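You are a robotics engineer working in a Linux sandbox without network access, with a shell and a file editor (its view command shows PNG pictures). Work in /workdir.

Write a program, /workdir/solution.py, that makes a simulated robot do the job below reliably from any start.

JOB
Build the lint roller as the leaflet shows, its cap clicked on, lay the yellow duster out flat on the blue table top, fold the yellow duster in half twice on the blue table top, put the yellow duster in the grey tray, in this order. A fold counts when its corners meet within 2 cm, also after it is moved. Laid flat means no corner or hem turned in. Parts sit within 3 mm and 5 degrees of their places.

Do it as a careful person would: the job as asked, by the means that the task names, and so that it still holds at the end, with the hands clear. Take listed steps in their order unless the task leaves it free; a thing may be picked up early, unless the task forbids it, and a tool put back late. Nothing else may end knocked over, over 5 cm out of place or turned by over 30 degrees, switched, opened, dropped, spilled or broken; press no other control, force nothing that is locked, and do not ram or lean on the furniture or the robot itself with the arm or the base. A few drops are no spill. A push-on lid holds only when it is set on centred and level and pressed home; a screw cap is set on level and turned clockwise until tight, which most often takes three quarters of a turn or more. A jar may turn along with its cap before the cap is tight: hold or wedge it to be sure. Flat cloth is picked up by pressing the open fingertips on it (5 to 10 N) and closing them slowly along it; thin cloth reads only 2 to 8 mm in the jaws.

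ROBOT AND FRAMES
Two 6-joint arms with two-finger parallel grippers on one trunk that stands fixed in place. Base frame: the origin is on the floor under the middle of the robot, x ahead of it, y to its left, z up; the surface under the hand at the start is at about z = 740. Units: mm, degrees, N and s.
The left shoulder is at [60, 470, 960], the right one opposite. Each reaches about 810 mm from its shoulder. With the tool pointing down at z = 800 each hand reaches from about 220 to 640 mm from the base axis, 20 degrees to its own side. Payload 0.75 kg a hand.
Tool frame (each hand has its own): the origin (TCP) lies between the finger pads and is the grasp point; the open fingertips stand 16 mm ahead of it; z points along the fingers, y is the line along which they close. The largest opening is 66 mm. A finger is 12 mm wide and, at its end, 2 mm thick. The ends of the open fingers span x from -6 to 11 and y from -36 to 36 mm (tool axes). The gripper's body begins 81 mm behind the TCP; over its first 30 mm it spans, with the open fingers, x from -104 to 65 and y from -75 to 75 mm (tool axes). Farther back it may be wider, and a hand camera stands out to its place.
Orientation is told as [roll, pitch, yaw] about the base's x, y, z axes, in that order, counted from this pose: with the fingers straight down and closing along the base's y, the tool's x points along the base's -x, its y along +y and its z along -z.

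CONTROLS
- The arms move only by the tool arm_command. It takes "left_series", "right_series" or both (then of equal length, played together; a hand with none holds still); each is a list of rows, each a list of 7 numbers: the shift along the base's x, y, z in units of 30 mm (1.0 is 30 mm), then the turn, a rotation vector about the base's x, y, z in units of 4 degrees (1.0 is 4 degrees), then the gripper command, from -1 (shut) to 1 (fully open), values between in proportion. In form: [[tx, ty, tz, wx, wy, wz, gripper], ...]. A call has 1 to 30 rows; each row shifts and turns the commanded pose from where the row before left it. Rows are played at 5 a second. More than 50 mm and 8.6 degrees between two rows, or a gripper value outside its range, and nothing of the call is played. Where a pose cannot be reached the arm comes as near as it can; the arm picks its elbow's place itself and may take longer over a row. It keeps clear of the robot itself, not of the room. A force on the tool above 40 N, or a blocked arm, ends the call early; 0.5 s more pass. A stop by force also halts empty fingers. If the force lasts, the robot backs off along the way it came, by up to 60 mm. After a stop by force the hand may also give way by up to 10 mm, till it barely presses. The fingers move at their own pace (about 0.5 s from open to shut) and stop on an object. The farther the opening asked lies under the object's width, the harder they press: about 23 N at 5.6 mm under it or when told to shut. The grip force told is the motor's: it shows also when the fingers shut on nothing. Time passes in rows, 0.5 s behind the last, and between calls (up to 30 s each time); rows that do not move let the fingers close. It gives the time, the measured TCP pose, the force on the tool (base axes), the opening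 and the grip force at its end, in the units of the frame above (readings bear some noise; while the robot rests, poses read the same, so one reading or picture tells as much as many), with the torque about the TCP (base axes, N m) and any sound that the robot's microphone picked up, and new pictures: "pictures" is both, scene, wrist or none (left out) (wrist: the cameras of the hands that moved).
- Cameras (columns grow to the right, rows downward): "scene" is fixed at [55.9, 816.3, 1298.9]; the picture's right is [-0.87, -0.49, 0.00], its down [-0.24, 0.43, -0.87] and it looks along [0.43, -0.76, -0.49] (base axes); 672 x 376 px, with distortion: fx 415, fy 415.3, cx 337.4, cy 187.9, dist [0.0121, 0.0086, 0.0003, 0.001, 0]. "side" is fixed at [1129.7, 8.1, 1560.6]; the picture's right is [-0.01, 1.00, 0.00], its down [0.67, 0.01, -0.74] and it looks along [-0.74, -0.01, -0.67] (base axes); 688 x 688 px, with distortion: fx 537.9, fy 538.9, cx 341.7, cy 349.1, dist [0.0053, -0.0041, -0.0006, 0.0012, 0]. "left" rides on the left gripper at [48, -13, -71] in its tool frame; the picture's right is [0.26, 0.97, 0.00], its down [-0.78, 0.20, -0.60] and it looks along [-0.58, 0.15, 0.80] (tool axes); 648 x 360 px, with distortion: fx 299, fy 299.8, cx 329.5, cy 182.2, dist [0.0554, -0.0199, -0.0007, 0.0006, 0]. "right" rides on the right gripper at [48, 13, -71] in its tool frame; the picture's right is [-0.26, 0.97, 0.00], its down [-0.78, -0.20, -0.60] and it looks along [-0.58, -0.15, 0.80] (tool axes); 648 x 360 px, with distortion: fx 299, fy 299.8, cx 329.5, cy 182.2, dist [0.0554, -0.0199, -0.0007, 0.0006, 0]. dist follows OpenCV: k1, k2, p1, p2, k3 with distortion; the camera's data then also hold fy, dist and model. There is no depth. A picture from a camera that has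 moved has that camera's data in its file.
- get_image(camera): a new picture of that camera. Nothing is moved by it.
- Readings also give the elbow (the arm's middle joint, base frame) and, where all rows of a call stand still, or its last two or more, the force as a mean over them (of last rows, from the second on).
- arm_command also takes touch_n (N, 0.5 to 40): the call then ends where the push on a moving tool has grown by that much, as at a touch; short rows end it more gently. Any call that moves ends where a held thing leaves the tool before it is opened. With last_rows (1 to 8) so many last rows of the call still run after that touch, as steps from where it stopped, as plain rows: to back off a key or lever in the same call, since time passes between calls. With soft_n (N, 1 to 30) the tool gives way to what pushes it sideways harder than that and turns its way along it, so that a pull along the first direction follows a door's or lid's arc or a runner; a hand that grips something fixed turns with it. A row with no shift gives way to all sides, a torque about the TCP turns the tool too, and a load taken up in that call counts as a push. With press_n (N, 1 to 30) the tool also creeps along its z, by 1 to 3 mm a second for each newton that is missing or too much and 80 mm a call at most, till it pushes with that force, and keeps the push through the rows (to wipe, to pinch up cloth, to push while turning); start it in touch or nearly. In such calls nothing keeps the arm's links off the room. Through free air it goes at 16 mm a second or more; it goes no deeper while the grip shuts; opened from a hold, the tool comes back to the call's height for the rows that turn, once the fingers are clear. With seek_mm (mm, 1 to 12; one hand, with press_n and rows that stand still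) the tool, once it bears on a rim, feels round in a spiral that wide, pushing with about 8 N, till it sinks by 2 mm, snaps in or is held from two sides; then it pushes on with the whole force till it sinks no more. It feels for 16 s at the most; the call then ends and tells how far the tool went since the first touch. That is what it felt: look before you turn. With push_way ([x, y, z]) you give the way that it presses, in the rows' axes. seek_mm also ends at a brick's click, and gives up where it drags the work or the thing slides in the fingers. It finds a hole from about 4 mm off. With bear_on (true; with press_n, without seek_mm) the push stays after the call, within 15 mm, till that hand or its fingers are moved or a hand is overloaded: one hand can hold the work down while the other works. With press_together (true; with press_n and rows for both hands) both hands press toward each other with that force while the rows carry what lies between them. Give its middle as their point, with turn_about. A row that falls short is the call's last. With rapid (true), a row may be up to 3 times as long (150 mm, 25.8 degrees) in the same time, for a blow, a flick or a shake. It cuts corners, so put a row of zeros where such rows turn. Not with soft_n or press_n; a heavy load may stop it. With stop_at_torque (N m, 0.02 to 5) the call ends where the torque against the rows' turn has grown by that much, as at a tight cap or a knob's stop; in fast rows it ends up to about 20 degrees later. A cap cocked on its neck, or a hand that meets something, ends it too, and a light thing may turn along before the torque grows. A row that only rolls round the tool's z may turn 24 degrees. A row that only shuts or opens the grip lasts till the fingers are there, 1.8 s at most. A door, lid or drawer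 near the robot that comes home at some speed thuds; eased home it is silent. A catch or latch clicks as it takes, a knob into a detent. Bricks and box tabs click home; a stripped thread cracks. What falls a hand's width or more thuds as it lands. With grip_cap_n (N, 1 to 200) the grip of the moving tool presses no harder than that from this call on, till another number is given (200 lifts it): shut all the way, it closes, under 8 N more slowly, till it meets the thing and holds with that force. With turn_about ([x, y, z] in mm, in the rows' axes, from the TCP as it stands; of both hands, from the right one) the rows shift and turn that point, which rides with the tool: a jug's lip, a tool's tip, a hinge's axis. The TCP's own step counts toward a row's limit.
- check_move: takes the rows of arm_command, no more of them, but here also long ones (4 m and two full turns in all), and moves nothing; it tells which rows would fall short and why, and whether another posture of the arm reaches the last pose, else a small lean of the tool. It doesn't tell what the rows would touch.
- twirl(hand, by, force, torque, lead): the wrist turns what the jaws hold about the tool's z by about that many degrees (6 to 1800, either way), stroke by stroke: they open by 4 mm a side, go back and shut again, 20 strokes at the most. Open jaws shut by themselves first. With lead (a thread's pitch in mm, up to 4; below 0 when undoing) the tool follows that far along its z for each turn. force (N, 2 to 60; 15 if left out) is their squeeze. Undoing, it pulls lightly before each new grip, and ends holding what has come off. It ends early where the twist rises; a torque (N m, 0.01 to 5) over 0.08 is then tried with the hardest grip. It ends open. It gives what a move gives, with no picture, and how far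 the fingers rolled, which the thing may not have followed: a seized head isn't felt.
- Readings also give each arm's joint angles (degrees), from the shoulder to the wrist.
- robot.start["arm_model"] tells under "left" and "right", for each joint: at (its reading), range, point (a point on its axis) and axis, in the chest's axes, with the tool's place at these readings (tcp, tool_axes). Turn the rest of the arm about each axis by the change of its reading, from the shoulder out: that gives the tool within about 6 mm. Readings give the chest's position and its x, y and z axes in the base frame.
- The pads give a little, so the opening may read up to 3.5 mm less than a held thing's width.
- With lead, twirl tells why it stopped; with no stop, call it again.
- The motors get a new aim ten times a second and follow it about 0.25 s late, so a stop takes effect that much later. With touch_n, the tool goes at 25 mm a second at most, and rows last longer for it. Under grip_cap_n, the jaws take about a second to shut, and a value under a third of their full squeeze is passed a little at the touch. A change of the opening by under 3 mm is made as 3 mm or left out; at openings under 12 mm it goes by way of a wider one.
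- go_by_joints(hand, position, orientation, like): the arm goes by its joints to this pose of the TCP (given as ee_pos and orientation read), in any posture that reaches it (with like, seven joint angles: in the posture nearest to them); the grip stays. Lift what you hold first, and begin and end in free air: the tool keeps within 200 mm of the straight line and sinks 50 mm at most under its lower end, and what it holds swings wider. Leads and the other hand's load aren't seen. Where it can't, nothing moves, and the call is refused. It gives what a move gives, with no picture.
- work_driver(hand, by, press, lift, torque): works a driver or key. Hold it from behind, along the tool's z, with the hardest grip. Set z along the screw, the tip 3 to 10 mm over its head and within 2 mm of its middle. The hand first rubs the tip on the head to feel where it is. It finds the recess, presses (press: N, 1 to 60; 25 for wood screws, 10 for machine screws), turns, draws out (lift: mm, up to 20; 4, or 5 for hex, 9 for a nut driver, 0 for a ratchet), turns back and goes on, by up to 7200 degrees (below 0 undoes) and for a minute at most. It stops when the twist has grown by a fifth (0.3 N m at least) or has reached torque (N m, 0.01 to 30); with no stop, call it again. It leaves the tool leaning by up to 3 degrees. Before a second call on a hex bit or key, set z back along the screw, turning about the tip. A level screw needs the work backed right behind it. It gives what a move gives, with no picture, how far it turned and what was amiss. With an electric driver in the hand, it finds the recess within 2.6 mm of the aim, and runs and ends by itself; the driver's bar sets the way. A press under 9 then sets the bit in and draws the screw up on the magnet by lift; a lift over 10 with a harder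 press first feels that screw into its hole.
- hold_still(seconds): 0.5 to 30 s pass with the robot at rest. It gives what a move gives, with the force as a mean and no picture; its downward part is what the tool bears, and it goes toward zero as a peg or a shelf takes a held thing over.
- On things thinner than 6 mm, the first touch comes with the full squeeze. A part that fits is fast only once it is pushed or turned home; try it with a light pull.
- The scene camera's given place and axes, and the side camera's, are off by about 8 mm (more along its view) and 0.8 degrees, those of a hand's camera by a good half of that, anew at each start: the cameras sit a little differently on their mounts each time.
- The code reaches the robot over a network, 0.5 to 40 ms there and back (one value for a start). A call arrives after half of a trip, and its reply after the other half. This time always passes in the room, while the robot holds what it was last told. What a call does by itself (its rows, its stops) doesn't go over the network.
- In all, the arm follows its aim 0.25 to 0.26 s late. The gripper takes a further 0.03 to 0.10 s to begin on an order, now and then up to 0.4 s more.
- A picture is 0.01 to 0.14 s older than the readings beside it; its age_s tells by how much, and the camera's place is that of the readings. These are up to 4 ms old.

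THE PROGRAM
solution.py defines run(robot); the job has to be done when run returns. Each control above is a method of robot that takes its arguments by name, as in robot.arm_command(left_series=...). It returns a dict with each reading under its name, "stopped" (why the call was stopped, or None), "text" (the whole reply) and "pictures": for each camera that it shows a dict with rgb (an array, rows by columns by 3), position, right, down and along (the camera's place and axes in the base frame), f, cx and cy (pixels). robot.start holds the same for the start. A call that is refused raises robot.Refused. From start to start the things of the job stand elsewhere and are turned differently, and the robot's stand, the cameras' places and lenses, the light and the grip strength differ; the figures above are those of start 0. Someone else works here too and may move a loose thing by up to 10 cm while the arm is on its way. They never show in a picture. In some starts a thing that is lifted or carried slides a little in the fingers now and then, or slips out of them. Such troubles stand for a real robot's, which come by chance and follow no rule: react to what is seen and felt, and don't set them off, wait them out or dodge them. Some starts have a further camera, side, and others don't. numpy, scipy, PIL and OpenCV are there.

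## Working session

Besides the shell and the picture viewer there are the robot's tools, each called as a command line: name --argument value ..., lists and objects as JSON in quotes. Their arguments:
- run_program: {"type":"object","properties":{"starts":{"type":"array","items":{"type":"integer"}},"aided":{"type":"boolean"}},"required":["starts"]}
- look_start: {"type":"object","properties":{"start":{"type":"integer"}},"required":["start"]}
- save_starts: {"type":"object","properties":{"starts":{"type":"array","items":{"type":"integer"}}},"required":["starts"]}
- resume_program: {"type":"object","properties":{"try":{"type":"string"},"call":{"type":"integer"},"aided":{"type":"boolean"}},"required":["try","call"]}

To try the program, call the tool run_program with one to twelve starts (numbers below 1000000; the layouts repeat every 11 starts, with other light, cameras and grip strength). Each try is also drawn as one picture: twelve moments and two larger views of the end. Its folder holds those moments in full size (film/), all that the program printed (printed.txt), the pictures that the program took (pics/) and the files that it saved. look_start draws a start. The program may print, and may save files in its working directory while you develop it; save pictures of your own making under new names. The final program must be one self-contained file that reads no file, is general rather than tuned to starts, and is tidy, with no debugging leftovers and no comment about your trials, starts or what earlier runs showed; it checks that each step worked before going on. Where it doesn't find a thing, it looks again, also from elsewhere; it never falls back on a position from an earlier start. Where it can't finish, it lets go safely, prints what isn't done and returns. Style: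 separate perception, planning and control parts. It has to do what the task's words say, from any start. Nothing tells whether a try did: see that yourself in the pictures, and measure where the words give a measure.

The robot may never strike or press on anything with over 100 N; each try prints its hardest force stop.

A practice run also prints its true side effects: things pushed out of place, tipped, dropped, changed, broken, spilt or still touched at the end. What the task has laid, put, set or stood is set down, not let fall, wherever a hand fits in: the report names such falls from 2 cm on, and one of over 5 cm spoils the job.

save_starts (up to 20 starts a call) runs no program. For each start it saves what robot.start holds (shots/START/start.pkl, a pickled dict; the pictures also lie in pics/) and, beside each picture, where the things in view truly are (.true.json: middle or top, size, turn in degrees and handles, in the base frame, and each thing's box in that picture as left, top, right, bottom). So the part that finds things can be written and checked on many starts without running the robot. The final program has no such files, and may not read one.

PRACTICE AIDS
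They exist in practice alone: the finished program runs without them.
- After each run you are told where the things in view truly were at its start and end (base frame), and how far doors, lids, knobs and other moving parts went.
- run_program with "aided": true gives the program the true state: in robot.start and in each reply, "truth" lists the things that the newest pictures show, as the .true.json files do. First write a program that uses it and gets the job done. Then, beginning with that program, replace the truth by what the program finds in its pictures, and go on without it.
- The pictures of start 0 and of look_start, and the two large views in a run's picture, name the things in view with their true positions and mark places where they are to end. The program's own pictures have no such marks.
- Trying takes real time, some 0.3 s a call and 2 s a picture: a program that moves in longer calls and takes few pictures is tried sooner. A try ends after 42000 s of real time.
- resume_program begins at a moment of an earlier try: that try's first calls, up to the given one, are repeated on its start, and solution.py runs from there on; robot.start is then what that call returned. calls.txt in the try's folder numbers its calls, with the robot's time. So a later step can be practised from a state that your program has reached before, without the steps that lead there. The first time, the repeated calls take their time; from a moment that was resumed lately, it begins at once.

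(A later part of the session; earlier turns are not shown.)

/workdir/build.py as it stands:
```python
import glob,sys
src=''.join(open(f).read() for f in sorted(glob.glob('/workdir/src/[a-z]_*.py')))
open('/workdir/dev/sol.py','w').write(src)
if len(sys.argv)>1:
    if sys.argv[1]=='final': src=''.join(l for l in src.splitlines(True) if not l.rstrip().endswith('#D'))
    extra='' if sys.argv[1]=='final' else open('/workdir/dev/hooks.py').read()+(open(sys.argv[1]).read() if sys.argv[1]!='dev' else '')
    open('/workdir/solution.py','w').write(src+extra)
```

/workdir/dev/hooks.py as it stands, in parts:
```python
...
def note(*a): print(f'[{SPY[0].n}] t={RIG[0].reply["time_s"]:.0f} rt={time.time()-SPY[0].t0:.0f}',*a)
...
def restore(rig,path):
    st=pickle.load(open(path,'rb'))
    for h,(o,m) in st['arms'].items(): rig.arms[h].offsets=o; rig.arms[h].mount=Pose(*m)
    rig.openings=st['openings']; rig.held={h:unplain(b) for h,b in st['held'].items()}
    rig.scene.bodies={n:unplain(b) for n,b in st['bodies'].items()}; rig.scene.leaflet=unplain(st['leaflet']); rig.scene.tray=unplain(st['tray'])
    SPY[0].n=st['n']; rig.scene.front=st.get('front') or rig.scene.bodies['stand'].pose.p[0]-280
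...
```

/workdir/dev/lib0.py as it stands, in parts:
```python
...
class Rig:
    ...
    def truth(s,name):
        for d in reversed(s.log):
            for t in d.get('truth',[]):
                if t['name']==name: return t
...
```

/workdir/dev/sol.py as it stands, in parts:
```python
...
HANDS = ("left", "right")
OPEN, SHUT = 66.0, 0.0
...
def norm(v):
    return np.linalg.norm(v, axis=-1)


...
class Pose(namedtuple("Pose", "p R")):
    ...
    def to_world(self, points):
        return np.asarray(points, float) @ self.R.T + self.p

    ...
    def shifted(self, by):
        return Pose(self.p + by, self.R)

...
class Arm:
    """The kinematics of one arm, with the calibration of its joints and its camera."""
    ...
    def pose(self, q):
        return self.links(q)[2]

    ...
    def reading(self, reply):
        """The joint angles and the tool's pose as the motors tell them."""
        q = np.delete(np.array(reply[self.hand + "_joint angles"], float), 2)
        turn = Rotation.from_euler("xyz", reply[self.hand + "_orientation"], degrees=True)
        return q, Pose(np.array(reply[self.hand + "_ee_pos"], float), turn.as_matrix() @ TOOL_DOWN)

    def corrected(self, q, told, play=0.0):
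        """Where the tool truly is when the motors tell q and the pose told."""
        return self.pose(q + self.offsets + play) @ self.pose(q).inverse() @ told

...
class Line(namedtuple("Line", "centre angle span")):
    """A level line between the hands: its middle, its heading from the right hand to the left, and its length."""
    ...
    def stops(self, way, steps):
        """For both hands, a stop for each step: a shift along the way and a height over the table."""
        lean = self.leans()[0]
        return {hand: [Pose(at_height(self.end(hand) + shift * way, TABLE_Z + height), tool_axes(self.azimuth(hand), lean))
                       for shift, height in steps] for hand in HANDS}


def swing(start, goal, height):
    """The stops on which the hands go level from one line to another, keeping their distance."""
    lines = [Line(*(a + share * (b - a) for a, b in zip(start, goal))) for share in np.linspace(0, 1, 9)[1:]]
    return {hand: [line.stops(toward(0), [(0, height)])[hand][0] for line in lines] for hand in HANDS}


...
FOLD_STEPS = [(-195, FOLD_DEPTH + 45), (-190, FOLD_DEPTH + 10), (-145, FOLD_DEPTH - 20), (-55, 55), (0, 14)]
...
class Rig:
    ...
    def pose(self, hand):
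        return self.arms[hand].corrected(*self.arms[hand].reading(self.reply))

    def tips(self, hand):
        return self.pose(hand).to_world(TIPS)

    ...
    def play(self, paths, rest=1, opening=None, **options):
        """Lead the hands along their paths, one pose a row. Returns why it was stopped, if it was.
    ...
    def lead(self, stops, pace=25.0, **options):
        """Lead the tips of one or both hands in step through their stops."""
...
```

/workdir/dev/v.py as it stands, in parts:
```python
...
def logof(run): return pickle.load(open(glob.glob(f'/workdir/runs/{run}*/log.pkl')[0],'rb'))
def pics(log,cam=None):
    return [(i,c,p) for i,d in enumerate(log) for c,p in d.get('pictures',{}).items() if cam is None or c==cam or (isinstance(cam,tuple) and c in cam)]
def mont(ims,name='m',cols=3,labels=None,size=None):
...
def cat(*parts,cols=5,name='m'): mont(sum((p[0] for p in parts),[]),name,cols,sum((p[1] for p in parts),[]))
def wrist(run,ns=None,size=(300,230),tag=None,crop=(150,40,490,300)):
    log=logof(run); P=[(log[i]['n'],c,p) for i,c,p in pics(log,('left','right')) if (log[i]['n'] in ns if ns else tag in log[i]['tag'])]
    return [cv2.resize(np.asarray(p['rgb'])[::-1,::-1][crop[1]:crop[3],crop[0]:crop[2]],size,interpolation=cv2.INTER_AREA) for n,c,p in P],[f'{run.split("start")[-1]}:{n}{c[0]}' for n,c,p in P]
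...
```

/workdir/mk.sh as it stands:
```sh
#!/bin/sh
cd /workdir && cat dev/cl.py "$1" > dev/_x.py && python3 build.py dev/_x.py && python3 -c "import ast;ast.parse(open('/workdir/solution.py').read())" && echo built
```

```bash
cd /workdir; sed -n '/checkpoint flat/,$p' runs/023_start41/out.txt | cut -c1-330; cat dev/v.py; ls runs/023_start41 | head -50 | tr '\n' ' '
```

```text
[682] t=964 rt=2889 checkpoint flat
[686] t=971 rt=2895 edge left -177.3 169.6 -17.0
[691] t=983 rt=2904 edge right -180.6 175.7 -14.7
[692] t=987 rt=2914 crease Line(centre=array([ 404.1, -126.7]), angle=np.float64(89.9824674144758), span=np.float64(333.7004881983189)) (Line(centre=array([ 426.9, -183.7]), angle=172, span=np.float64(333.7004881983189)), array([-0.1, -1. ]))
[704] t=1013 rt=2959 pinch left [404.1  40.1] az -90 lean 0 [ 1.4 -1.6  3.1] F 12.1 roll 1.2 slide -1.4 w 2.2
  [711] main/fold_twice/fold/<genexpr>/pinch/grip/play stop: stopped in row 8 (right hand): the held thing left the tool; the commanded pose is now the measured one | sound: None
[714] t=1030 rt=3025 pinch right [ 404.  -293.6] az 90 lean 0 [-1.  -2.   3.8] F 9.7 roll -0.5 slide -1.4 w 2.2
[716] t=1034 rt=3039 lifted [[413, 44, 760], [403, -306, 776], [427, -305, 780], [420, 45, 760]] open 0.09 top 949.0 
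[718] t=1039 rt=3060 turned [[274, 34, 789], [620, -3, 763], [624, 8, 774], [277, 53, 790]] open 0.11 top 961.0 
[720] t=1044 rt=3081 folded [[268, -19, 741], [620, -50, 745], [621, -49, 750], [270, -5, 741]] open 0.47 top 769.0 
[731] t=1069 rt=3110 FOLD sides [358.  175.6 353.  179.6] faults [4.6 4.3] [[271, -16, 741], [620, -51, 745], [620, -50, 751], [273, -2, 741]] open 0.5 top 756.0 
[731] t=1069 rt=3110 GAPS [350.8 350.8  14.1   6.1 350.5 350.4]
[731] t=1069 rt=3110 checkpoint fold1
[735] t=1077 rt=3117 edge left -179.1 178.3 -12.3
[740] t=1088 rt=3126 edge right -180.7 180.3 -13.4
[741] t=1092 rt=3130 crease Line(centre=array([ 434.8, -108.3]), angle=np.float64(80.71611649768307), span=np.float64(152.71327537231943)) (Line(centre=array([290.5, -78.9]), angle=90, span=np.float64(152.71327537231943)), array([-1.,  0.]))
[751] t=1113 rt=3183 pinch left [447.2 -32.9] az -99 lean 30 [ 0.7 -2.8  5.9] F 10.7 roll 0.7 slide 2.3 w 3.6
[762] t=1136 rt=3275 pinch right [ 422.5 -183.6] az 81 lean 30 [-2.6 -0.4  6.7] F 10.4 roll -0.0 slide -0.0 w 3.8
[764] t=1139 rt=3288 lifted [[441, -38, 764], [473, -41, 769], [479, -44, 773], [422, -26, 778]] open 0.07 top 948.0 
[766] t=1141 rt=3297 turned [[481, 2, 772], [512, 4, 778], [520, 1, 782], [458, 7, 785]] open 0.07 top 954.0 
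[768] t=1146 rt=3316 folded [[433, 8, 741], [440, 14, 745], [441, 15, 751], [402, 4, 741]] open 0.25 top 778.0 
[779] t=1170 rt=3342 FOLD sides [177.9 177.5 185.3 182.1] faults [5.  2.6] [[433, 8, 741], [441, 15, 745], [441, 16, 751], [402, 4, 741]] open 0.27 top 767.0 
[779] t=1170 rt=3342 GAPS [11.4 15.1 31.3  6.1 40.7 42. ]
[779] t=1170 rt=3342 (array([[ 275.2, -166.8],
       [ 452.8, -155.9],
       [ 442.9,   21.3],
       [ 257.8,   14.5]], dtype=float32), array([-1.,  0.]), array([-0.,  1.]))
[779] t=1170 rt=3342 checkpoint fold2
import pickle,cv2,numpy as np,glob,sys
def logof(run): return pickle.load(open(glob.glob(f'/workdir/runs/{run}*/log.pkl')[0],'rb'))
def pics(log,cam=None):
    return [(i,c,p) for i,d in enumerate(log) for c,p in d.get('pictures',{}).items() if cam is None or c==cam or (isinstance(cam,tuple) and c in cam)]
def mont(ims,name='m',cols=3,labels=None,size=None):
    ims=[np.ascontiguousarray(i).copy() for i in ims]
    if size is None: size=(ims[0].shape[1],ims[0].shape[0])
    ims=[cv2.resize(i,size,interpolation=cv2.INTER_AREA if i.shape[1]>size[0] else cv2.INTER_CUBIC) for i in ims]
    ims=[np.dstack([i]*3) if i.ndim==2 else i for i in ims]
    if labels is not None:
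        for i,l in zip(ims,labels): cv2.putText(i,str(l),(5,20),0,0.6,(255,0,0),2)
    while len(ims)%cols: ims.append(np.zeros_like(ims[0]))
    m=np.vstack([np.hstack(ims[i:i+cols]) for i in range(0,len(ims),cols)])
    cv2.imwrite(f'/workdir/view/{name}.png',m[...,::-1])
def view_of(d,h):
    import sol
    a=sol.Arm(h); a.offsets=d['arms'][h][0]; a.mount=sol.Pose(*d['arms'][h][1])
    return sol.View(a,d['pictures'][h],d)
def draw(v,bodies,scale=3,crop=None,others=(),flats=False):
    import sol
    im=cv2.resize(v.rgb,None,fx=scale,fy=scale,interpolation=cv2.INTER_CUBIC)
    im=(255*(im/255.)**0.7).astype(np.uint8)
    for b,c in zip(bodies,[(255,0,0),(0,255,0),(0,0,255),(255,255,0),(255,0,255)]):
        p,_=sol.outline(v,b,others,flats)
        for u in v.project(b.pose.to_world(p)): cv2.circle(im,tuple(int(x) for x in (u+.5)*scale),1,c,-1)
    im=im[::-1,::-1]
    if crop: im=im[crop[1]*scale:crop[3]*scale,crop[0]*scale:crop[2]*scale]
    return im
def ck(path):
    import sol
    st=pickle.load(open('/workdir/runs/'+path,'rb'))
    f=lambda x:(sol.Body(x[1],sol.Pose(*x[2])) if x[0]=='B' else sol.Pose(*x[1])) if isinstance(x,tuple) else x
    st['held']={h:f(b) for h,b in st['held'].items()}; st['bodies']={h:f(b) for h,b in st['bodies'].items()}; st['leaflet']=f(st['leaflet']); st['tray']=f(st['tray'])
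    return st
np.set_printoptions(suppress=True,linewidth=200,precision=1)
def scatter(x,y,c,xr,yr,size=(760,170),step=None):
    im=np.full((size[1],size[0],3),255,np.uint8)
    f=lambda a,b:(int((a-xr[0])/(xr[1]-xr[0])*size[0]),int((yr[1]-b)/(yr[1]-yr[0])*size[1]))
    if step:
        for g in np.arange(np.ceil(yr[0]/step)*step,yr[1],step): cv2.line(im,f(xr[0],g),f(xr[1],g),(215,215,215)); cv2.putText(im,f'{g:.1f}',f(xr[0],g),0,.35,(0,0,0))
    for a,b,k in zip(x,y,c): cv2.circle(im,f(a,b),2,{'r':(255,0,0),'b':(0,0,255),'k':(0,0,0),'g':(0,160,0)}[k],-1)
    im[0]=0; im[:,0]=0
    return im
def film(runs,cams=('side',),after=32,cols=4,size=(380,320),crop=(130,250,510,570),sel=None):
    ims=[];lab=[]
    for r in runs:
        log=logof(r); P=[(log[i]['n'],c,p) for i,c,p in pics(log,cams) if log[i]['n']>after]
        if sel is not None: P=[P[k] for k in sel if -len(P)<=k<len(P)]
        for n,c,p in P:
            im=np.asarray(p['rgb'])
            if c=='side': im=im[crop[1]:crop[3],crop[0]:crop[2]]
            elif c!='scene': im=im[::-1,::-1]
            ims.append(cv2.resize(im,size,interpolation=cv2.INTER_AREA)); lab.append(f'{r.split("start")[-1]}:{n}{c[0]}')
        while len(runs)>1 and len(ims)%cols: ims.append(np.zeros_like(ims[0])); lab.append('')
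    mont(ims,cols=cols,labels=lab)
def sils(run,cols=5,size=(300,300),sel=None):
    fs=sorted(glob.glob(f'/workdir/runs/{run}/sil_*.png'),key=lambda f:int(f.split('sil_')[1].split('_')[0]))
    if sel is not None: fs=[f for f in fs if sel(int(f.split('sil_')[1].split('_')[0]),f)]
    return [cv2.resize(cv2.imread(f)[...,::-1],size,interpolation=cv2.INTER_AREA) for f in fs],[run.split('start')[-1]+':'+f.split('sil_')[1][:-4] for f in fs]
def side(run,ns=None,size=(300,300),after=33):
    log=logof(run); P=[(log[i]['n'],p) for i,c,p in pics(log,'side') if (log[i]['n'] in ns if ns else log[i]['n']>after)]
    return [cv2.resize(np.asarray(p['rgb'])[80:560,100:580],size,interpolation=cv2.INTER_AREA) for n,p in P],[f'{run.split("start")[-1]}:{n}' for n,p in P]
def cat(*parts,cols=5,name='m'): mont(sum((p[0] for p in parts),[]),name,cols,sum((p[1] for p in parts),[]))
def wrist(run,ns=None,size=(300,230),tag=None,crop=(150,40,490,300)):
    log=logof(run); P=[(log[i]['n'],c,p) for i,c,p in pics(log,('left','right')) if (log[i]['n'] in ns if ns else tag in log[i]['tag'])]
    return [cv2.resize(np.asarray(p['rgb'])[::-1,::-1][crop[1]:crop[3],crop[0]:crop[2]],size,interpolation=cv2.INTER_AREA) for n,c,p in P],[f'{run.split("start")[-1]}:{n}{c[0]}' for n,c,p in P]
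import re
def sil_at(run,pat,size=(300,300),kind='over'):
    ns=[(int(re.match(r'\[(\d+)',l).group(1)),l) for l in open(f'/workdir/runs/{run}/out.txt') if re.search(pat,l) and l[0]=='[']
    fs={int(f.split('sil_')[1].split('_')[0]):f for f in glob.glob(f'/workdir/runs/{run}/sil_*.png')}
    ims=[];lab=[]
    for n,l in ns:
        k=max(x for x in fs if x<=n); ims.append(cv2.resize(cv2.imread(fs[k])[...,::-1],size,interpolation=cv2.INTER_AREA)); lab.append(f'{run.split("start")[-1]}:{n} '+' '.join(l.split()[-2:])[:9]*('hem' in pat))
    return ims,lab
calls.txt ck_cap.pkl ck_cover.pkl ck_drum.pkl ck_flat.pkl ck_fold1.pkl ck_fold2.pkl ck_laid.pkl ck_ring.pkl ck_roll.pkl ck_survey.pkl film film.png log.pkl out.txt pics printed.txt sil_348_over.png sil_352_near.png sil_373_over.png sil_377_near.png sil_420_over.png sil_424_near.png sil_459_over.png sil_463_near.png sil_478_near.png sil_508_over.png sil_512_near.png sil_528_near.png sil_560_over.png sil_564_near.png sil_578_near.png sil_610_over.png sil_614_near.png sil_630_near.png sil_646_near.png sil_681_over.png sil_686_edge.png sil_691_edge.png sil_730_over.png sil_735_edge.png sil_740_edge.png sil_778_over.png solution.py 
```

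```bash
cd /workdir; cat > dev/x_lay.py <<'EOF'
def cs(rig,tag,pic=True):
    rig.robot.get_image(camera='scene' if pic else 'side')
    if 'duster' not in SPY[0].truth or not pic: pass
    c=np.array(SPY[0].truth['duster']['own_corners']); t=rig.tips('left')
    note(tag,'tips',t.round(),'rel',[[int(x) for x in p-[t[0],t[1],740]] for p in c],'gap %.0f'%norm(c[:,None,:2]-c[None,:,:2]).max(),'open',SPY[0].truth['duster']['lies_open'])
def rows(rig,steps,rest=1,**o):
    S=np.cumsum(np.array(steps,float),0)
    r=rig.play({h:[rig.pose(h).shifted([x,0,z]) for x,z in S] for h in HANDS},rest,**o); return r
def main(rig,spy):
    restore(rig,'/workdir/runs/023_start41/ck_fold1.pkl'); spy.n=764; rig.openings={h:SHUT for h in HANDS}
    line=Line(np.array([434.8,-108.3]),80.7,152.7); laid=Line(np.array([290.5,-78.9]),90,152.7); way=np.array([-1.,0])
    rig.lead(swing(line, Line(laid.centre + FOLD_STEPS[0][0] * way, laid.angle, laid.span), FOLD_STEPS[0][1]), 20, rest=3)
    cs(rig,'turned')
    V=VARIANT
    if V=='shake':
        for k in range(2):
            rows(rig,[(-40,0),(0,0),(40,0),(0,0),(-40,0),(0,0),(30,0),(0,0),(-15,0),(0,0),(25,0)] if k==0 else [(-60,0),(60,0),(-60,0),(60,0),(-50,0),(40,0),(-30,0),(20,0),(20,0)],8,rapid=True); cs(rig,'shaken')
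        rig.lead(laid.stops(way, FOLD_STEPS[1:]), 15)
    elif V=='ramp':
        rig.lead(laid.stops(way, [(-195,180),(-150,160),(-20,125),(30,100)]), 15); cs(rig,'ramp')
        rig.lead(laid.stops(way, [(40,60),(45,14)]), 15)
    elif V=='drag':
        rig.lead(laid.stops(way, FOLD_STEPS[1:]), 15); cs(rig,'laid')
        rig.lead(laid.stops(way, [(20,60),(60,100)]), 15); cs(rig,'drag')
        rig.lead(laid.stops(way, [(65,14)]), 15)
    elif V[0]=='fast':
        rig.lead(laid.stops(way, [(-195,V[1])]), 15,rest=3); cs(rig,'ready')
        rows(rig,V[2],1,rapid=True); cs(rig,'fast')
        rig.lead(laid.stops(way, [(20,14)]), 15)
    cs(rig,'done')
EOF
cat > lay.sh <<'EOF'
#!/bin/sh
cd /workdir; (echo "VARIANT=$1"; cat ${2:-dev/x_lay.py}) > dev/_v.py; ./mk.sh dev/_v.py
EOF
chmod +x lay.sh; ./lay.sh "'shake'"
```

```text
built
```

resume_program --try "023_start41" --call 764 --aided true

```text
start 41: the program ran to its end; ended at 1154 s after 8 calls; force stops 0; side effects: lr duster is still touched; picture: runs/024_start41/film.png
truly, at the start (base frame, mm): roller drum middle [483.0, 105.0, 784.0], turned 107.0 degrees; bearing ring middle [421.0, 382.0, 746.0], turned 118.0 degrees; fresh lint roll middle [259.0, 358.0, 790.0], turned 22.0 degrees; roller cover middle [397.0, 261.0, 802.0], turned -131.0 degrees; roller end cap middle [394.0, 124.0, 749.0], turned -100.0 degrees; yellow duster middle [448.0, -138.0, 758.0], its own corners [[474.0, -24.0, 763.0], [438.0, -124.0, 741.0], [386.0, -263.0, 741.0], [515.0, -126.0, 773.0]], 18% lying open; blue table top top [560.0, -95.0, 740.0], turned -90.0 degrees; tray top [390.0, -440.0, 744.0], turned -90.0 degrees; lint roller handle middle [490.0, 175.0, 849.0], turned -90.0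 degrees
truly, at the end (base frame, mm): roller drum middle [489.0, 175.0, 897.0], turned 39.0 degrees; bearing ring middle [490.0, 175.0, 847.0], turned -165.0 degrees; fresh lint roll middle [489.0, 175.0, 891.0], turned 107.0 degrees; roller cover middle [490.0, 174.0, 903.0], turned -165.0 degrees; roller end cap middle [490.0, 175.0, 951.0], turned -107.0 degrees; yellow duster middle [358.0, -75.0, 747.0], its own corners [[439.0, 6.0, 741.0], [439.0, 11.0, 746.0], [439.0, 11.0, 749.0], [426.0, 15.0, 741.0]], 23% lying open; blue table top top [560.0, -95.0, 740.0], turned -90.0 degrees; tray top [390.0, -440.0, 744.0], turned -90.0 degrees; lint roller handle middle [490.0, 175.0, 849.0], turned -90.0 degrees; grey tray middle [390.0, -440.0, 755.0], turned -90.0 degrees
```

```bash
cd /workdir; cat $(ls -d runs/*/ | tail -1)out.txt
```

```text
[766] t=1141 rt=8 turned tips [490.   0. 949.] rel [[-2, 3, 40], [27, 4, 46], [35, 1, 51], [-27, 7, 52]] gap 63 open 0.07
[768] t=1146 rt=23 shaken tips [491.   1. 956.] rel [[0, 6, 46], [30, 8, 54], [37, 5, 59], [-25, 7, 58]] gap 63 open 0.07
[770] t=1150 rt=38 shaken tips [491.   1. 954.] rel [[1, 7, 44], [31, 8, 52], [38, 4, 57], [-22, 9, 56]] gap 61 open 0.07
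[772] t=1154 rt=55 done tips [284.   0. 759.] rel [[154, 5, 1], [154, 10, 6], [154, 10, 9], [141, 14, 1]] gap 16 open 0.23
```

```bash
cd /workdir; cat > dev/t30.py <<'EOF'
import sys; sys.path.insert(0,'dev')
from v import *
log=logof(sys.argv[1]); P=[(log[i]['n'],p) for i,c,p in pics(log,'scene')][1:]
mont([np.asarray(p['rgb'])[130:290,260:460] for n,p in P],cols=2,size=(700,560),labels=[n for n,p in P])
EOF
python3 dev/t30.py 024_start41
```

```text
(no output)
```

View /workdir/view/m.png

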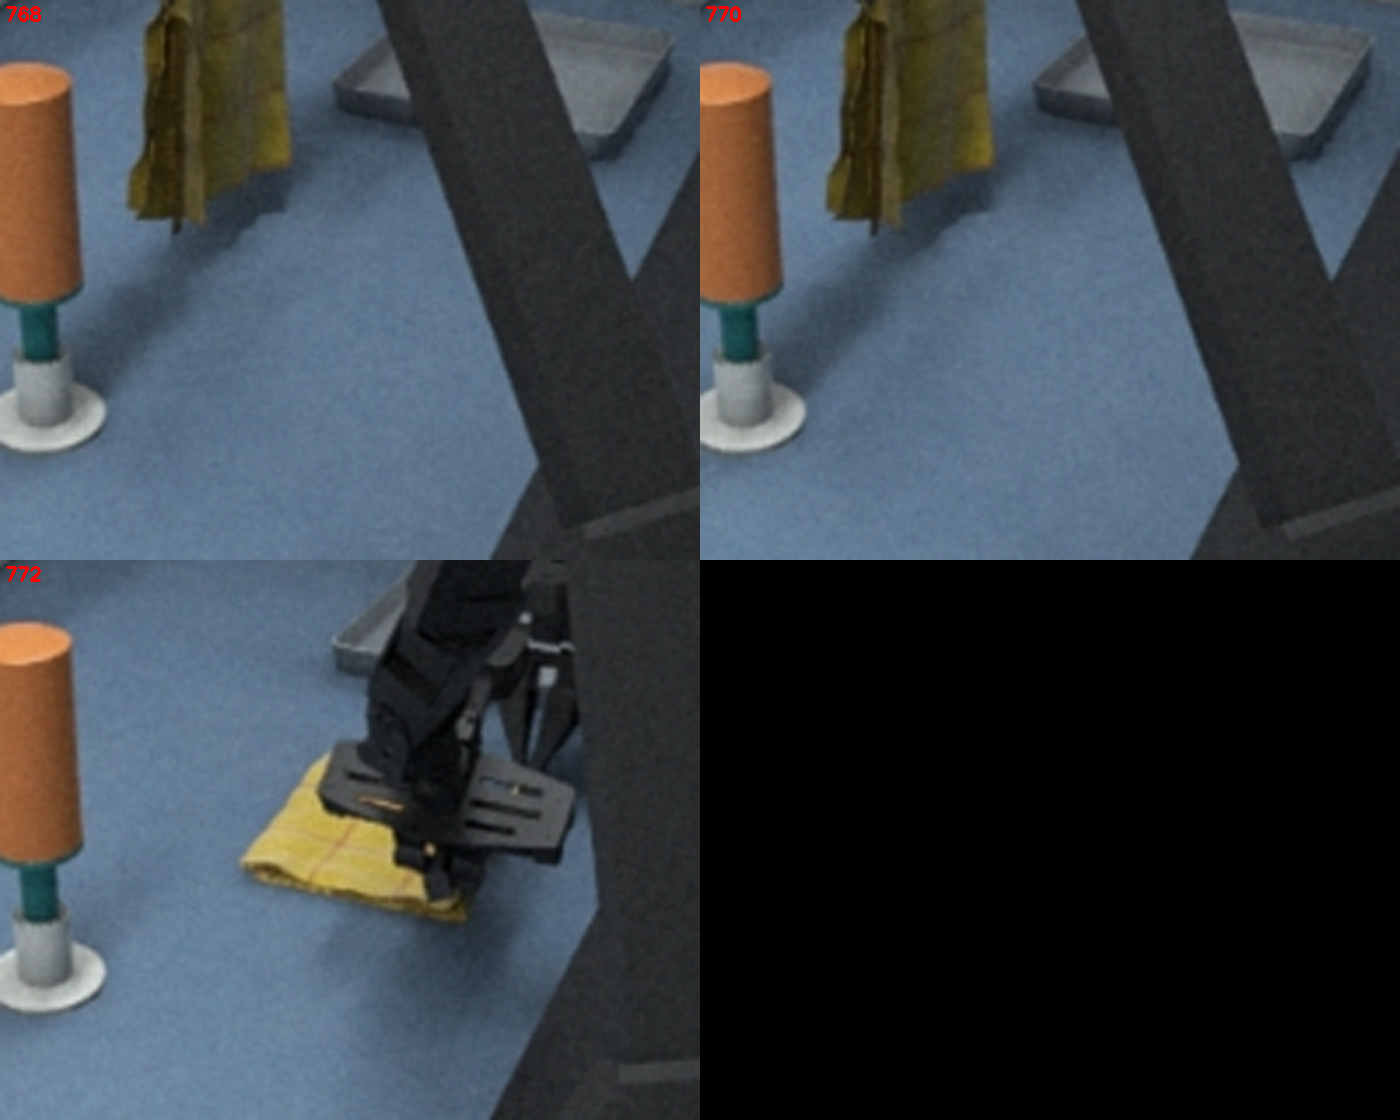

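```bash
cd /workdir; ./lay.sh "'drag'"
```

```text
built
```

resume_program --try "023_start41" --call 764 --aided true

```text
start 41: the program ran to its end; ended at 1150 s after 8 calls; force stops 0; side effects: lr duster is still touched; picture: runs/025_start41/film.png
truly, at the start (base frame, mm): roller drum middle [483.0, 105.0, 784.0], turned 107.0 degrees; bearing ring middle [421.0, 382.0, 746.0], turned 118.0 degrees; fresh lint roll middle [259.0, 358.0, 790.0], turned 22.0 degrees; roller cover middle [397.0, 261.0, 802.0], turned -131.0 degrees; roller end cap middle [394.0, 124.0, 749.0], turned -100.0 degrees; yellow duster middle [448.0, -138.0, 758.0], its own corners [[474.0, -24.0, 763.0], [438.0, -124.0, 741.0], [386.0, -263.0, 741.0], [515.0, -126.0, 773.0]], 18% lying open; blue table top top [560.0, -95.0, 740.0], turned -90.0 degrees; tray top [390.0, -440.0, 744.0], turned -90.0 degrees; lint roller handle middle [490.0, 175.0, 849.0], turned -90.0 degrees
truly, at the end (base frame, mm): roller cover middle [490.0, 174.0, 903.0], turned -165.0 degrees; yellow duster middle [266.0, -76.0, 748.0], its own corners [[341.0, 3.0, 741.0], [345.0, 4.0, 746.0], [348.0, 7.0, 750.0], [324.0, 15.0, 741.0]], 22% lying open; blue table top top [560.0, -95.0, 740.0], turned -90.0 degrees; tray top [390.0, -440.0, 744.0], turned -90.0 degrees; lint roller handle middle [490.0, 175.0, 849.0], turned -90.0 degrees; grey tray middle [390.0, -440.0, 755.0], turned -90.0 degrees
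```

```bash
cd /workdir; cat $(ls -d runs/*/ | tail -1)out.txt; ./lay.sh "'ramp'"
```

```text
[766] t=1141 rt=8 turned tips [490.  -1. 949.] rel [[-3, 2, 39], [27, 4, 46], [35, 1, 50], [-25, 8, 51]] gap 61 open 0.07
[768] t=1146 rt=27 laid tips [282.   4. 766.] rel [[152, 6, 1], [156, 7, 6], [160, 10, 9], [135, 18, 1]] gap 26 open 0.25
[770] t=1148 rt=41 drag tips [234.   0. 838.] rel [[106, 1, 1], [110, 2, 6], [114, 5, 10], [89, 14, 1]] gap 27 open 0.19
[772] t=1150 rt=53 done tips [226.  -2. 765.] rel [[115, 4, 1], [119, 5, 6], [122, 8, 10], [98, 16, 1]] gap 25 open 0.22
built
```

resume_program --try "023_start41" --call 764 --aided true

```text
start 41: the program ran to its end; ended at 1147 s after 6 calls; force stops 0; side effects: lr duster is still touched; picture: runs/026_start41/film.png
truly, at the start (base frame, mm): roller drum middle [483.0, 105.0, 784.0], turned 107.0 degrees; bearing ring middle [421.0, 382.0, 746.0], turned 118.0 degrees; fresh lint roll middle [259.0, 358.0, 790.0], turned 22.0 degrees; roller cover middle [397.0, 261.0, 802.0], turned -131.0 degrees; roller end cap middle [394.0, 124.0, 749.0], turned -100.0 degrees; yellow duster middle [448.0, -138.0, 758.0], its own corners [[474.0, -24.0, 763.0], [438.0, -124.0, 741.0], [386.0, -263.0, 741.0], [515.0, -126.0, 773.0]], 18% lying open; blue table top top [560.0, -95.0, 740.0], turned -90.0 degrees; tray top [390.0, -440.0, 744.0], turned -90.0 degrees; lint roller handle middle [490.0, 175.0, 849.0], turned -90.0 degrees
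truly, at the end (base frame, mm): roller cover middle [490.0, 174.0, 903.0], turned -165.0 degrees; yellow duster middle [280.0, -73.0, 748.0], its own corners [[346.0, 8.0, 741.0], [350.0, 15.0, 746.0], [350.0, 18.0, 752.0], [325.0, 22.0, 741.0]], 22% lying open; blue table top top [560.0, -95.0, 740.0], turned -90.0 degrees; tray top [390.0, -440.0, 744.0], turned -90.0 degrees; lint roller handle middle [490.0, 175.0, 849.0], turned -90.0 degrees; grey tray middle [390.0, -440.0, 755.0], turned -90.0 degrees
```

```bash
cd /workdir; cat $(ls -d runs/*/ | tail -1)out.txt; ./lay.sh "('fast',180,[(-60,-25),(-80,-60),(-40,-45)])"
```

```text
[766] t=1141 rt=6 turned tips [490.  -1. 949.] rel [[-3, 2, 39], [27, 4, 46], [35, 1, 50], [-25, 8, 51]] gap 61 open 0.07
[768] t=1146 rt=19 ramp tips [254.   1. 852.] rel [[91, 7, 1], [94, 14, 5], [95, 17, 13], [70, 21, 1]] gap 25 open 0.17
[770] t=1148 rt=26 done tips [248.   1. 767.] rel [[97, 6, 1], [101, 13, 6], [101, 16, 12], [76, 20, 1]] gap 26 open 0.22
built
```

resume_program --try "023_start41" --call 764 --aided true

```text
start 41: the program ran to its end; ended at 1146 s after 8 calls; force stops 0; side effects: lr duster is still touched; picture: runs/027_start41/film.png
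truly, at the start (base frame, mm): roller drum middle [483.0, 105.0, 784.0], turned 107.0 degrees; bearing ring middle [421.0, 382.0, 746.0], turned 118.0 degrees; fresh lint roll middle [259.0, 358.0, 790.0], turned 22.0 degrees; roller cover middle [397.0, 261.0, 802.0], turned -131.0 degrees; roller end cap middle [394.0, 124.0, 749.0], turned -100.0 degrees; yellow duster middle [448.0, -138.0, 758.0], its own corners [[474.0, -24.0, 763.0], [438.0, -124.0, 741.0], [386.0, -263.0, 741.0], [515.0, -126.0, 773.0]], 18% lying open; blue table top top [560.0, -95.0, 740.0], turned -90.0 degrees; tray top [390.0, -440.0, 744.0], turned -90.0 degrees; lint roller handle middle [490.0, 175.0, 849.0], turned -90.0 degrees
truly, at the end (base frame, mm): roller cover middle [490.0, 174.0, 903.0], turned -165.0 degrees; yellow duster middle [346.0, -75.0, 746.0], its own corners [[428.0, 5.0, 741.0], [432.0, 9.0, 747.0], [432.0, 9.0, 752.0], [408.0, 19.0, 741.0]], 25% lying open; blue table top top [560.0, -95.0, 740.0], turned -90.0 degrees; tray top [390.0, -440.0, 744.0], turned -90.0 degrees; lint roller handle middle [490.0, 175.0, 849.0], turned -90.0 degrees; grey tray middle [390.0, -440.0, 755.0], turned -90.0 degrees
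```

```bash
cd /workdir; cat $(ls -d runs/*/ | tail -1)out.txt
```

```text
[766] t=1141 rt=8 turned tips [490.  -1. 949.] rel [[-3, 2, 39], [27, 4, 46], [35, 1, 50], [-25, 8, 51]] gap 61 open 0.07
[768] t=1143 rt=12 ready tips [485.  -3. 930.] rel [[-10, 8, 21], [21, 9, 26], [29, 5, 30], [-35, 9, 35]] gap 65 open 0.07
[770] t=1144 rt=18 fast tips [302.   1. 797.] rel [[135, 8, 1], [140, 13, 6], [141, 14, 13], [113, 21, 1]] gap 29 open 0.23
[772] t=1146 rt=24 done tips [271.  -2. 759.] rel [[156, 7, 1], [160, 11, 7], [160, 11, 12], [136, 21, 1]] gap 26 open 0.25
```

```bash
cd /workdir; cat > dev/t31.py <<'EOF'
import sys; sys.path.insert(0,'dev')
from v import *
import sol
for s in (41,46,47,51):
    log=logof(f'023_start{s}'); print('==',s)
    for d in log:
        if 'fold_twice' not in d['tag']: continue
        t=[x for x in d.get('truth',[]) if x['name']=='yellow duster']
        if not t or not d.get('pictures'): continue
        if 'pinch' in d['tag'] or 'duster' in d['tag']:
            c=np.array(t[0]['own_corners']); out=[]
            last=d if 'left_ee_pos' in d else last
            for h in ('left','right'):
                a=sol.Arm(h); a.offsets=d['arms'][h][0]; tp=a.corrected(*a.reading(last)).to_world(sol.TIPS)
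                if tp[2]<1000: out.append(f'{h[0]} {tp.round()} d {np.linalg.norm(c-tp,axis=1).round()}')
            print(d['n'],d['tag'].split('/')[-2][:6],*out, c.astype(int).tolist() if 'look_at' in d['tag'] else '')
EOF
python3 dev/t31.py
```

```text
== 41
700 pinch l [406.  38. 743.] d [175. 389. 379. 168.] 
704 look l [400.  42. 746.] d [153. 382. 379. 159.] 
710 pinch l [401.  40. 750.] d [155. 381. 377. 158.] r [ 403. -296.  744.] d [378. 174. 173. 385.] 
714 look l [401.  40. 751.] d [156. 381. 377. 160.] r [ 409. -294.  773.] d [374. 159. 156. 379.] 
716 fold l [401.  40. 751.] d [ 15. 347. 347.  21.] r [ 409. -294.  773.] d [338.  14.  22. 339.] 
718 fold l [401.  40. 751.] d [133. 223. 226. 131.] r [ 409. -294.  773.] d [355. 359. 371. 371.] 
720 fold l [401.  40. 751.] d [146. 236. 237. 139.] r [ 409. -294.  773.] d [310. 324. 325. 322.] 
731 look_a l [401.  40. 751.] d [142. 237. 236. 135.] r [ 409. -294.  773.] d [312. 323. 323. 323.] [[271, -16, 741], [620, -51, 745], [620, -50, 751], [273, -2, 741]]
747 pinch l [448. -36. 746.] d [176. 172. 172. 176.] 
751 look l [442. -31. 747.] d [157. 160. 159. 155.] 
758 pinch l [441. -31. 749.] d [159. 161. 160. 156.] r [ 420. -184.  747.] d [223. 236. 236. 231.] 
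762 look l [441. -31. 750.] d [160. 160. 159. 158.] r [ 416. -185.  766.] d [217. 229. 229. 225.] 
764 fold l [441. -31. 750.] d [16. 38. 46. 34.] r [ 416. -185.  766.] d [149. 155. 155. 160.] 
766 fold l [441. -31. 750.] d [56. 84. 91. 54.] r [ 416. -185.  766.] d [198. 212. 214. 197.] 
768 fold l [441. -31. 750.] d [41. 46. 46. 54.] r [ 416. -185.  766.] d [195. 202. 202. 191.] 
779 look_a l [441. -31. 750.] d [41. 47. 47. 54.] r [ 416. -185.  766.] d [195. 203. 203. 191.] [[433, 8, 741], [441, 15, 745], [441, 16, 751], [402, 4, 741]]
== 46
1569 pinch l [445.  94. 743.] d [377. 383. 180. 165.] 
1573 look l [442.  94. 754.] d [377. 377. 157. 152.] 
1579 pinch l [442.  94. 755.] d [376. 377. 157. 152.] r [ 440. -232.  744.] d [172. 179. 385. 369.] 
1583 look l [443.  93. 757.] d [375. 374. 164. 151.] r [ 438. -234.  760.] d [160. 157. 382. 367.] 
1585 fold l [443.  93. 757.] d [335. 335.  28.  37.] r [ 438. -234.  760.] d [ 24.  17. 347. 333.] 
1587 fold l [443.  93. 757.] d [175. 172. 209. 184.] r [ 438. -234.  760.] d [327. 322. 309. 333.] 
1589 fold l [443.  93. 757.] d [199. 198. 233. 217.] r [ 438. -234.  760.] d [280. 279. 274. 268.] 
1601 look_a l [443.  93. 757.] d [199. 198. 227. 212.] r [ 438. -234.  760.] d [280. 279. 278. 271.] [[610, -14, 744], [608, -14, 741], [252, -29, 741], [267, -24, 758]]
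1617 pinch l [434. -22. 747.] d [176. 174. 181. 167.] 
1621 look l [432. -16. 755.] d [161. 161. 161. 145.] 
1627 pinch l [433. -16. 758.] d [161. 161. 163. 147.] r [ 438. -171.  747.] d [234. 233. 235. 226.] 
1631 look l [433. -16. 759.] d [158. 160. 163. 147.] r [ 433. -177.  760.] d [226. 227. 230. 221.] 
1633 fold l [433. -16. 759.] d [39. 33. 16. 25.] r [ 433. -177.  760.] d [162. 157. 161. 156.] 
1635 fold l [433. -16. 759.] d [142. 131. 116.  91.] r [ 433. -177.  760.] d [242. 234. 228. 207.] 
1637 fold l [433. -16. 759.] d [60. 63. 63. 32.] r [ 433. -177.  760.] d [196. 197. 199. 187.] 
1648 look_a l [433. -16. 759.] d [59. 63. 63. 32.] r [ 433. -177.  760.] d [196. 196. 199. 187.] [[483, 12, 744], [487, 11, 742], [485, 14, 742], [439, 9, 741]]
== 47
618 pinch l [405.  96. 743.] d [178. 380. 377. 174.] 
622 look l [401.  96. 757.] d [155. 375. 378. 165.] 
630 pinch l [401.  96. 759.] d [157. 374. 377. 165.] r [ 403. -230.  742.] d [386. 179. 173. 379.] 
634 look l [402.  95. 760.] d [160. 373. 377. 164.] r [ 399. -233.  754.] d [382. 153. 167. 383.] 
636 fold l [402.  95. 760.] d [ 22. 338. 338.  15.] r [ 399. -233.  754.] d [350.  19.  28. 339.] 
638 fold l [402.  95. 760.] d [111. 262. 261. 101.] r [ 399. -233.  754.] d [324. 336. 349. 323.] 
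640 fold l [402.  95. 760.] d [121. 279. 278. 114.] r [ 399. -233.  754.] d [296. 305. 307. 299.] 
651 look_a l [402.  95. 760.] d [120. 279. 279. 113.] r [ 399. -233.  754.] d [296. 305. 306. 299.] [[295, 44, 742], [641, -47, 742], [641, -46, 744], [300, 49, 741]]
== 51
1099 pinch l [402.  -2. 744.] d [182. 372. 382. 169.] 
1103 look l [399.   0. 756.] d [163. 369. 380. 157.] 
1109 pinch l [399.  -1. 759.] d [165. 368. 378. 157.] r [ 401. -335.  743.] d [385. 165. 175. 380.] 
1113 look l [400.  -2. 760.] d [164. 365. 378. 157.] r [ 401. -335.  767.] d [381. 149. 160. 377.] 
1115 fold l [400.  -2. 760.] d [  6. 342. 350.  26.] r [ 401. -335.  767.] d [339.  26.  30. 335.] 
1117 fold l [400.  -2. 760.] d [311. 276. 275. 296.] r [ 401. -335.  767.] d [203. 196. 209. 201.] 
1119 fold l [400.  -2. 760.] d [272. 255. 229. 230.] r [ 401. -335.  767.] d [232. 215. 251. 268.] 
1131 look_a l [400.  -2. 760.] d [272. 252. 229. 229.] r [ 401. -335.  767.] d [232. 211. 248. 269.] [[214, -199, 741], [558, -197, 741], [569, -155, 741], [218, -140, 741]]
```

```bash
cd /workdir; cat > dev/t32.py <<'EOF'
import sys; sys.path.insert(0,'dev')
from v import *
F=dict(size=(648,360),crop=(0,0,648,360))
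cat(wrist('023_start41',[700,704,747,751],**F),wrist('023_start47',[630,634],**F),cols=2)
EOF
python3 dev/t32.py
```

```text
(no output)
```

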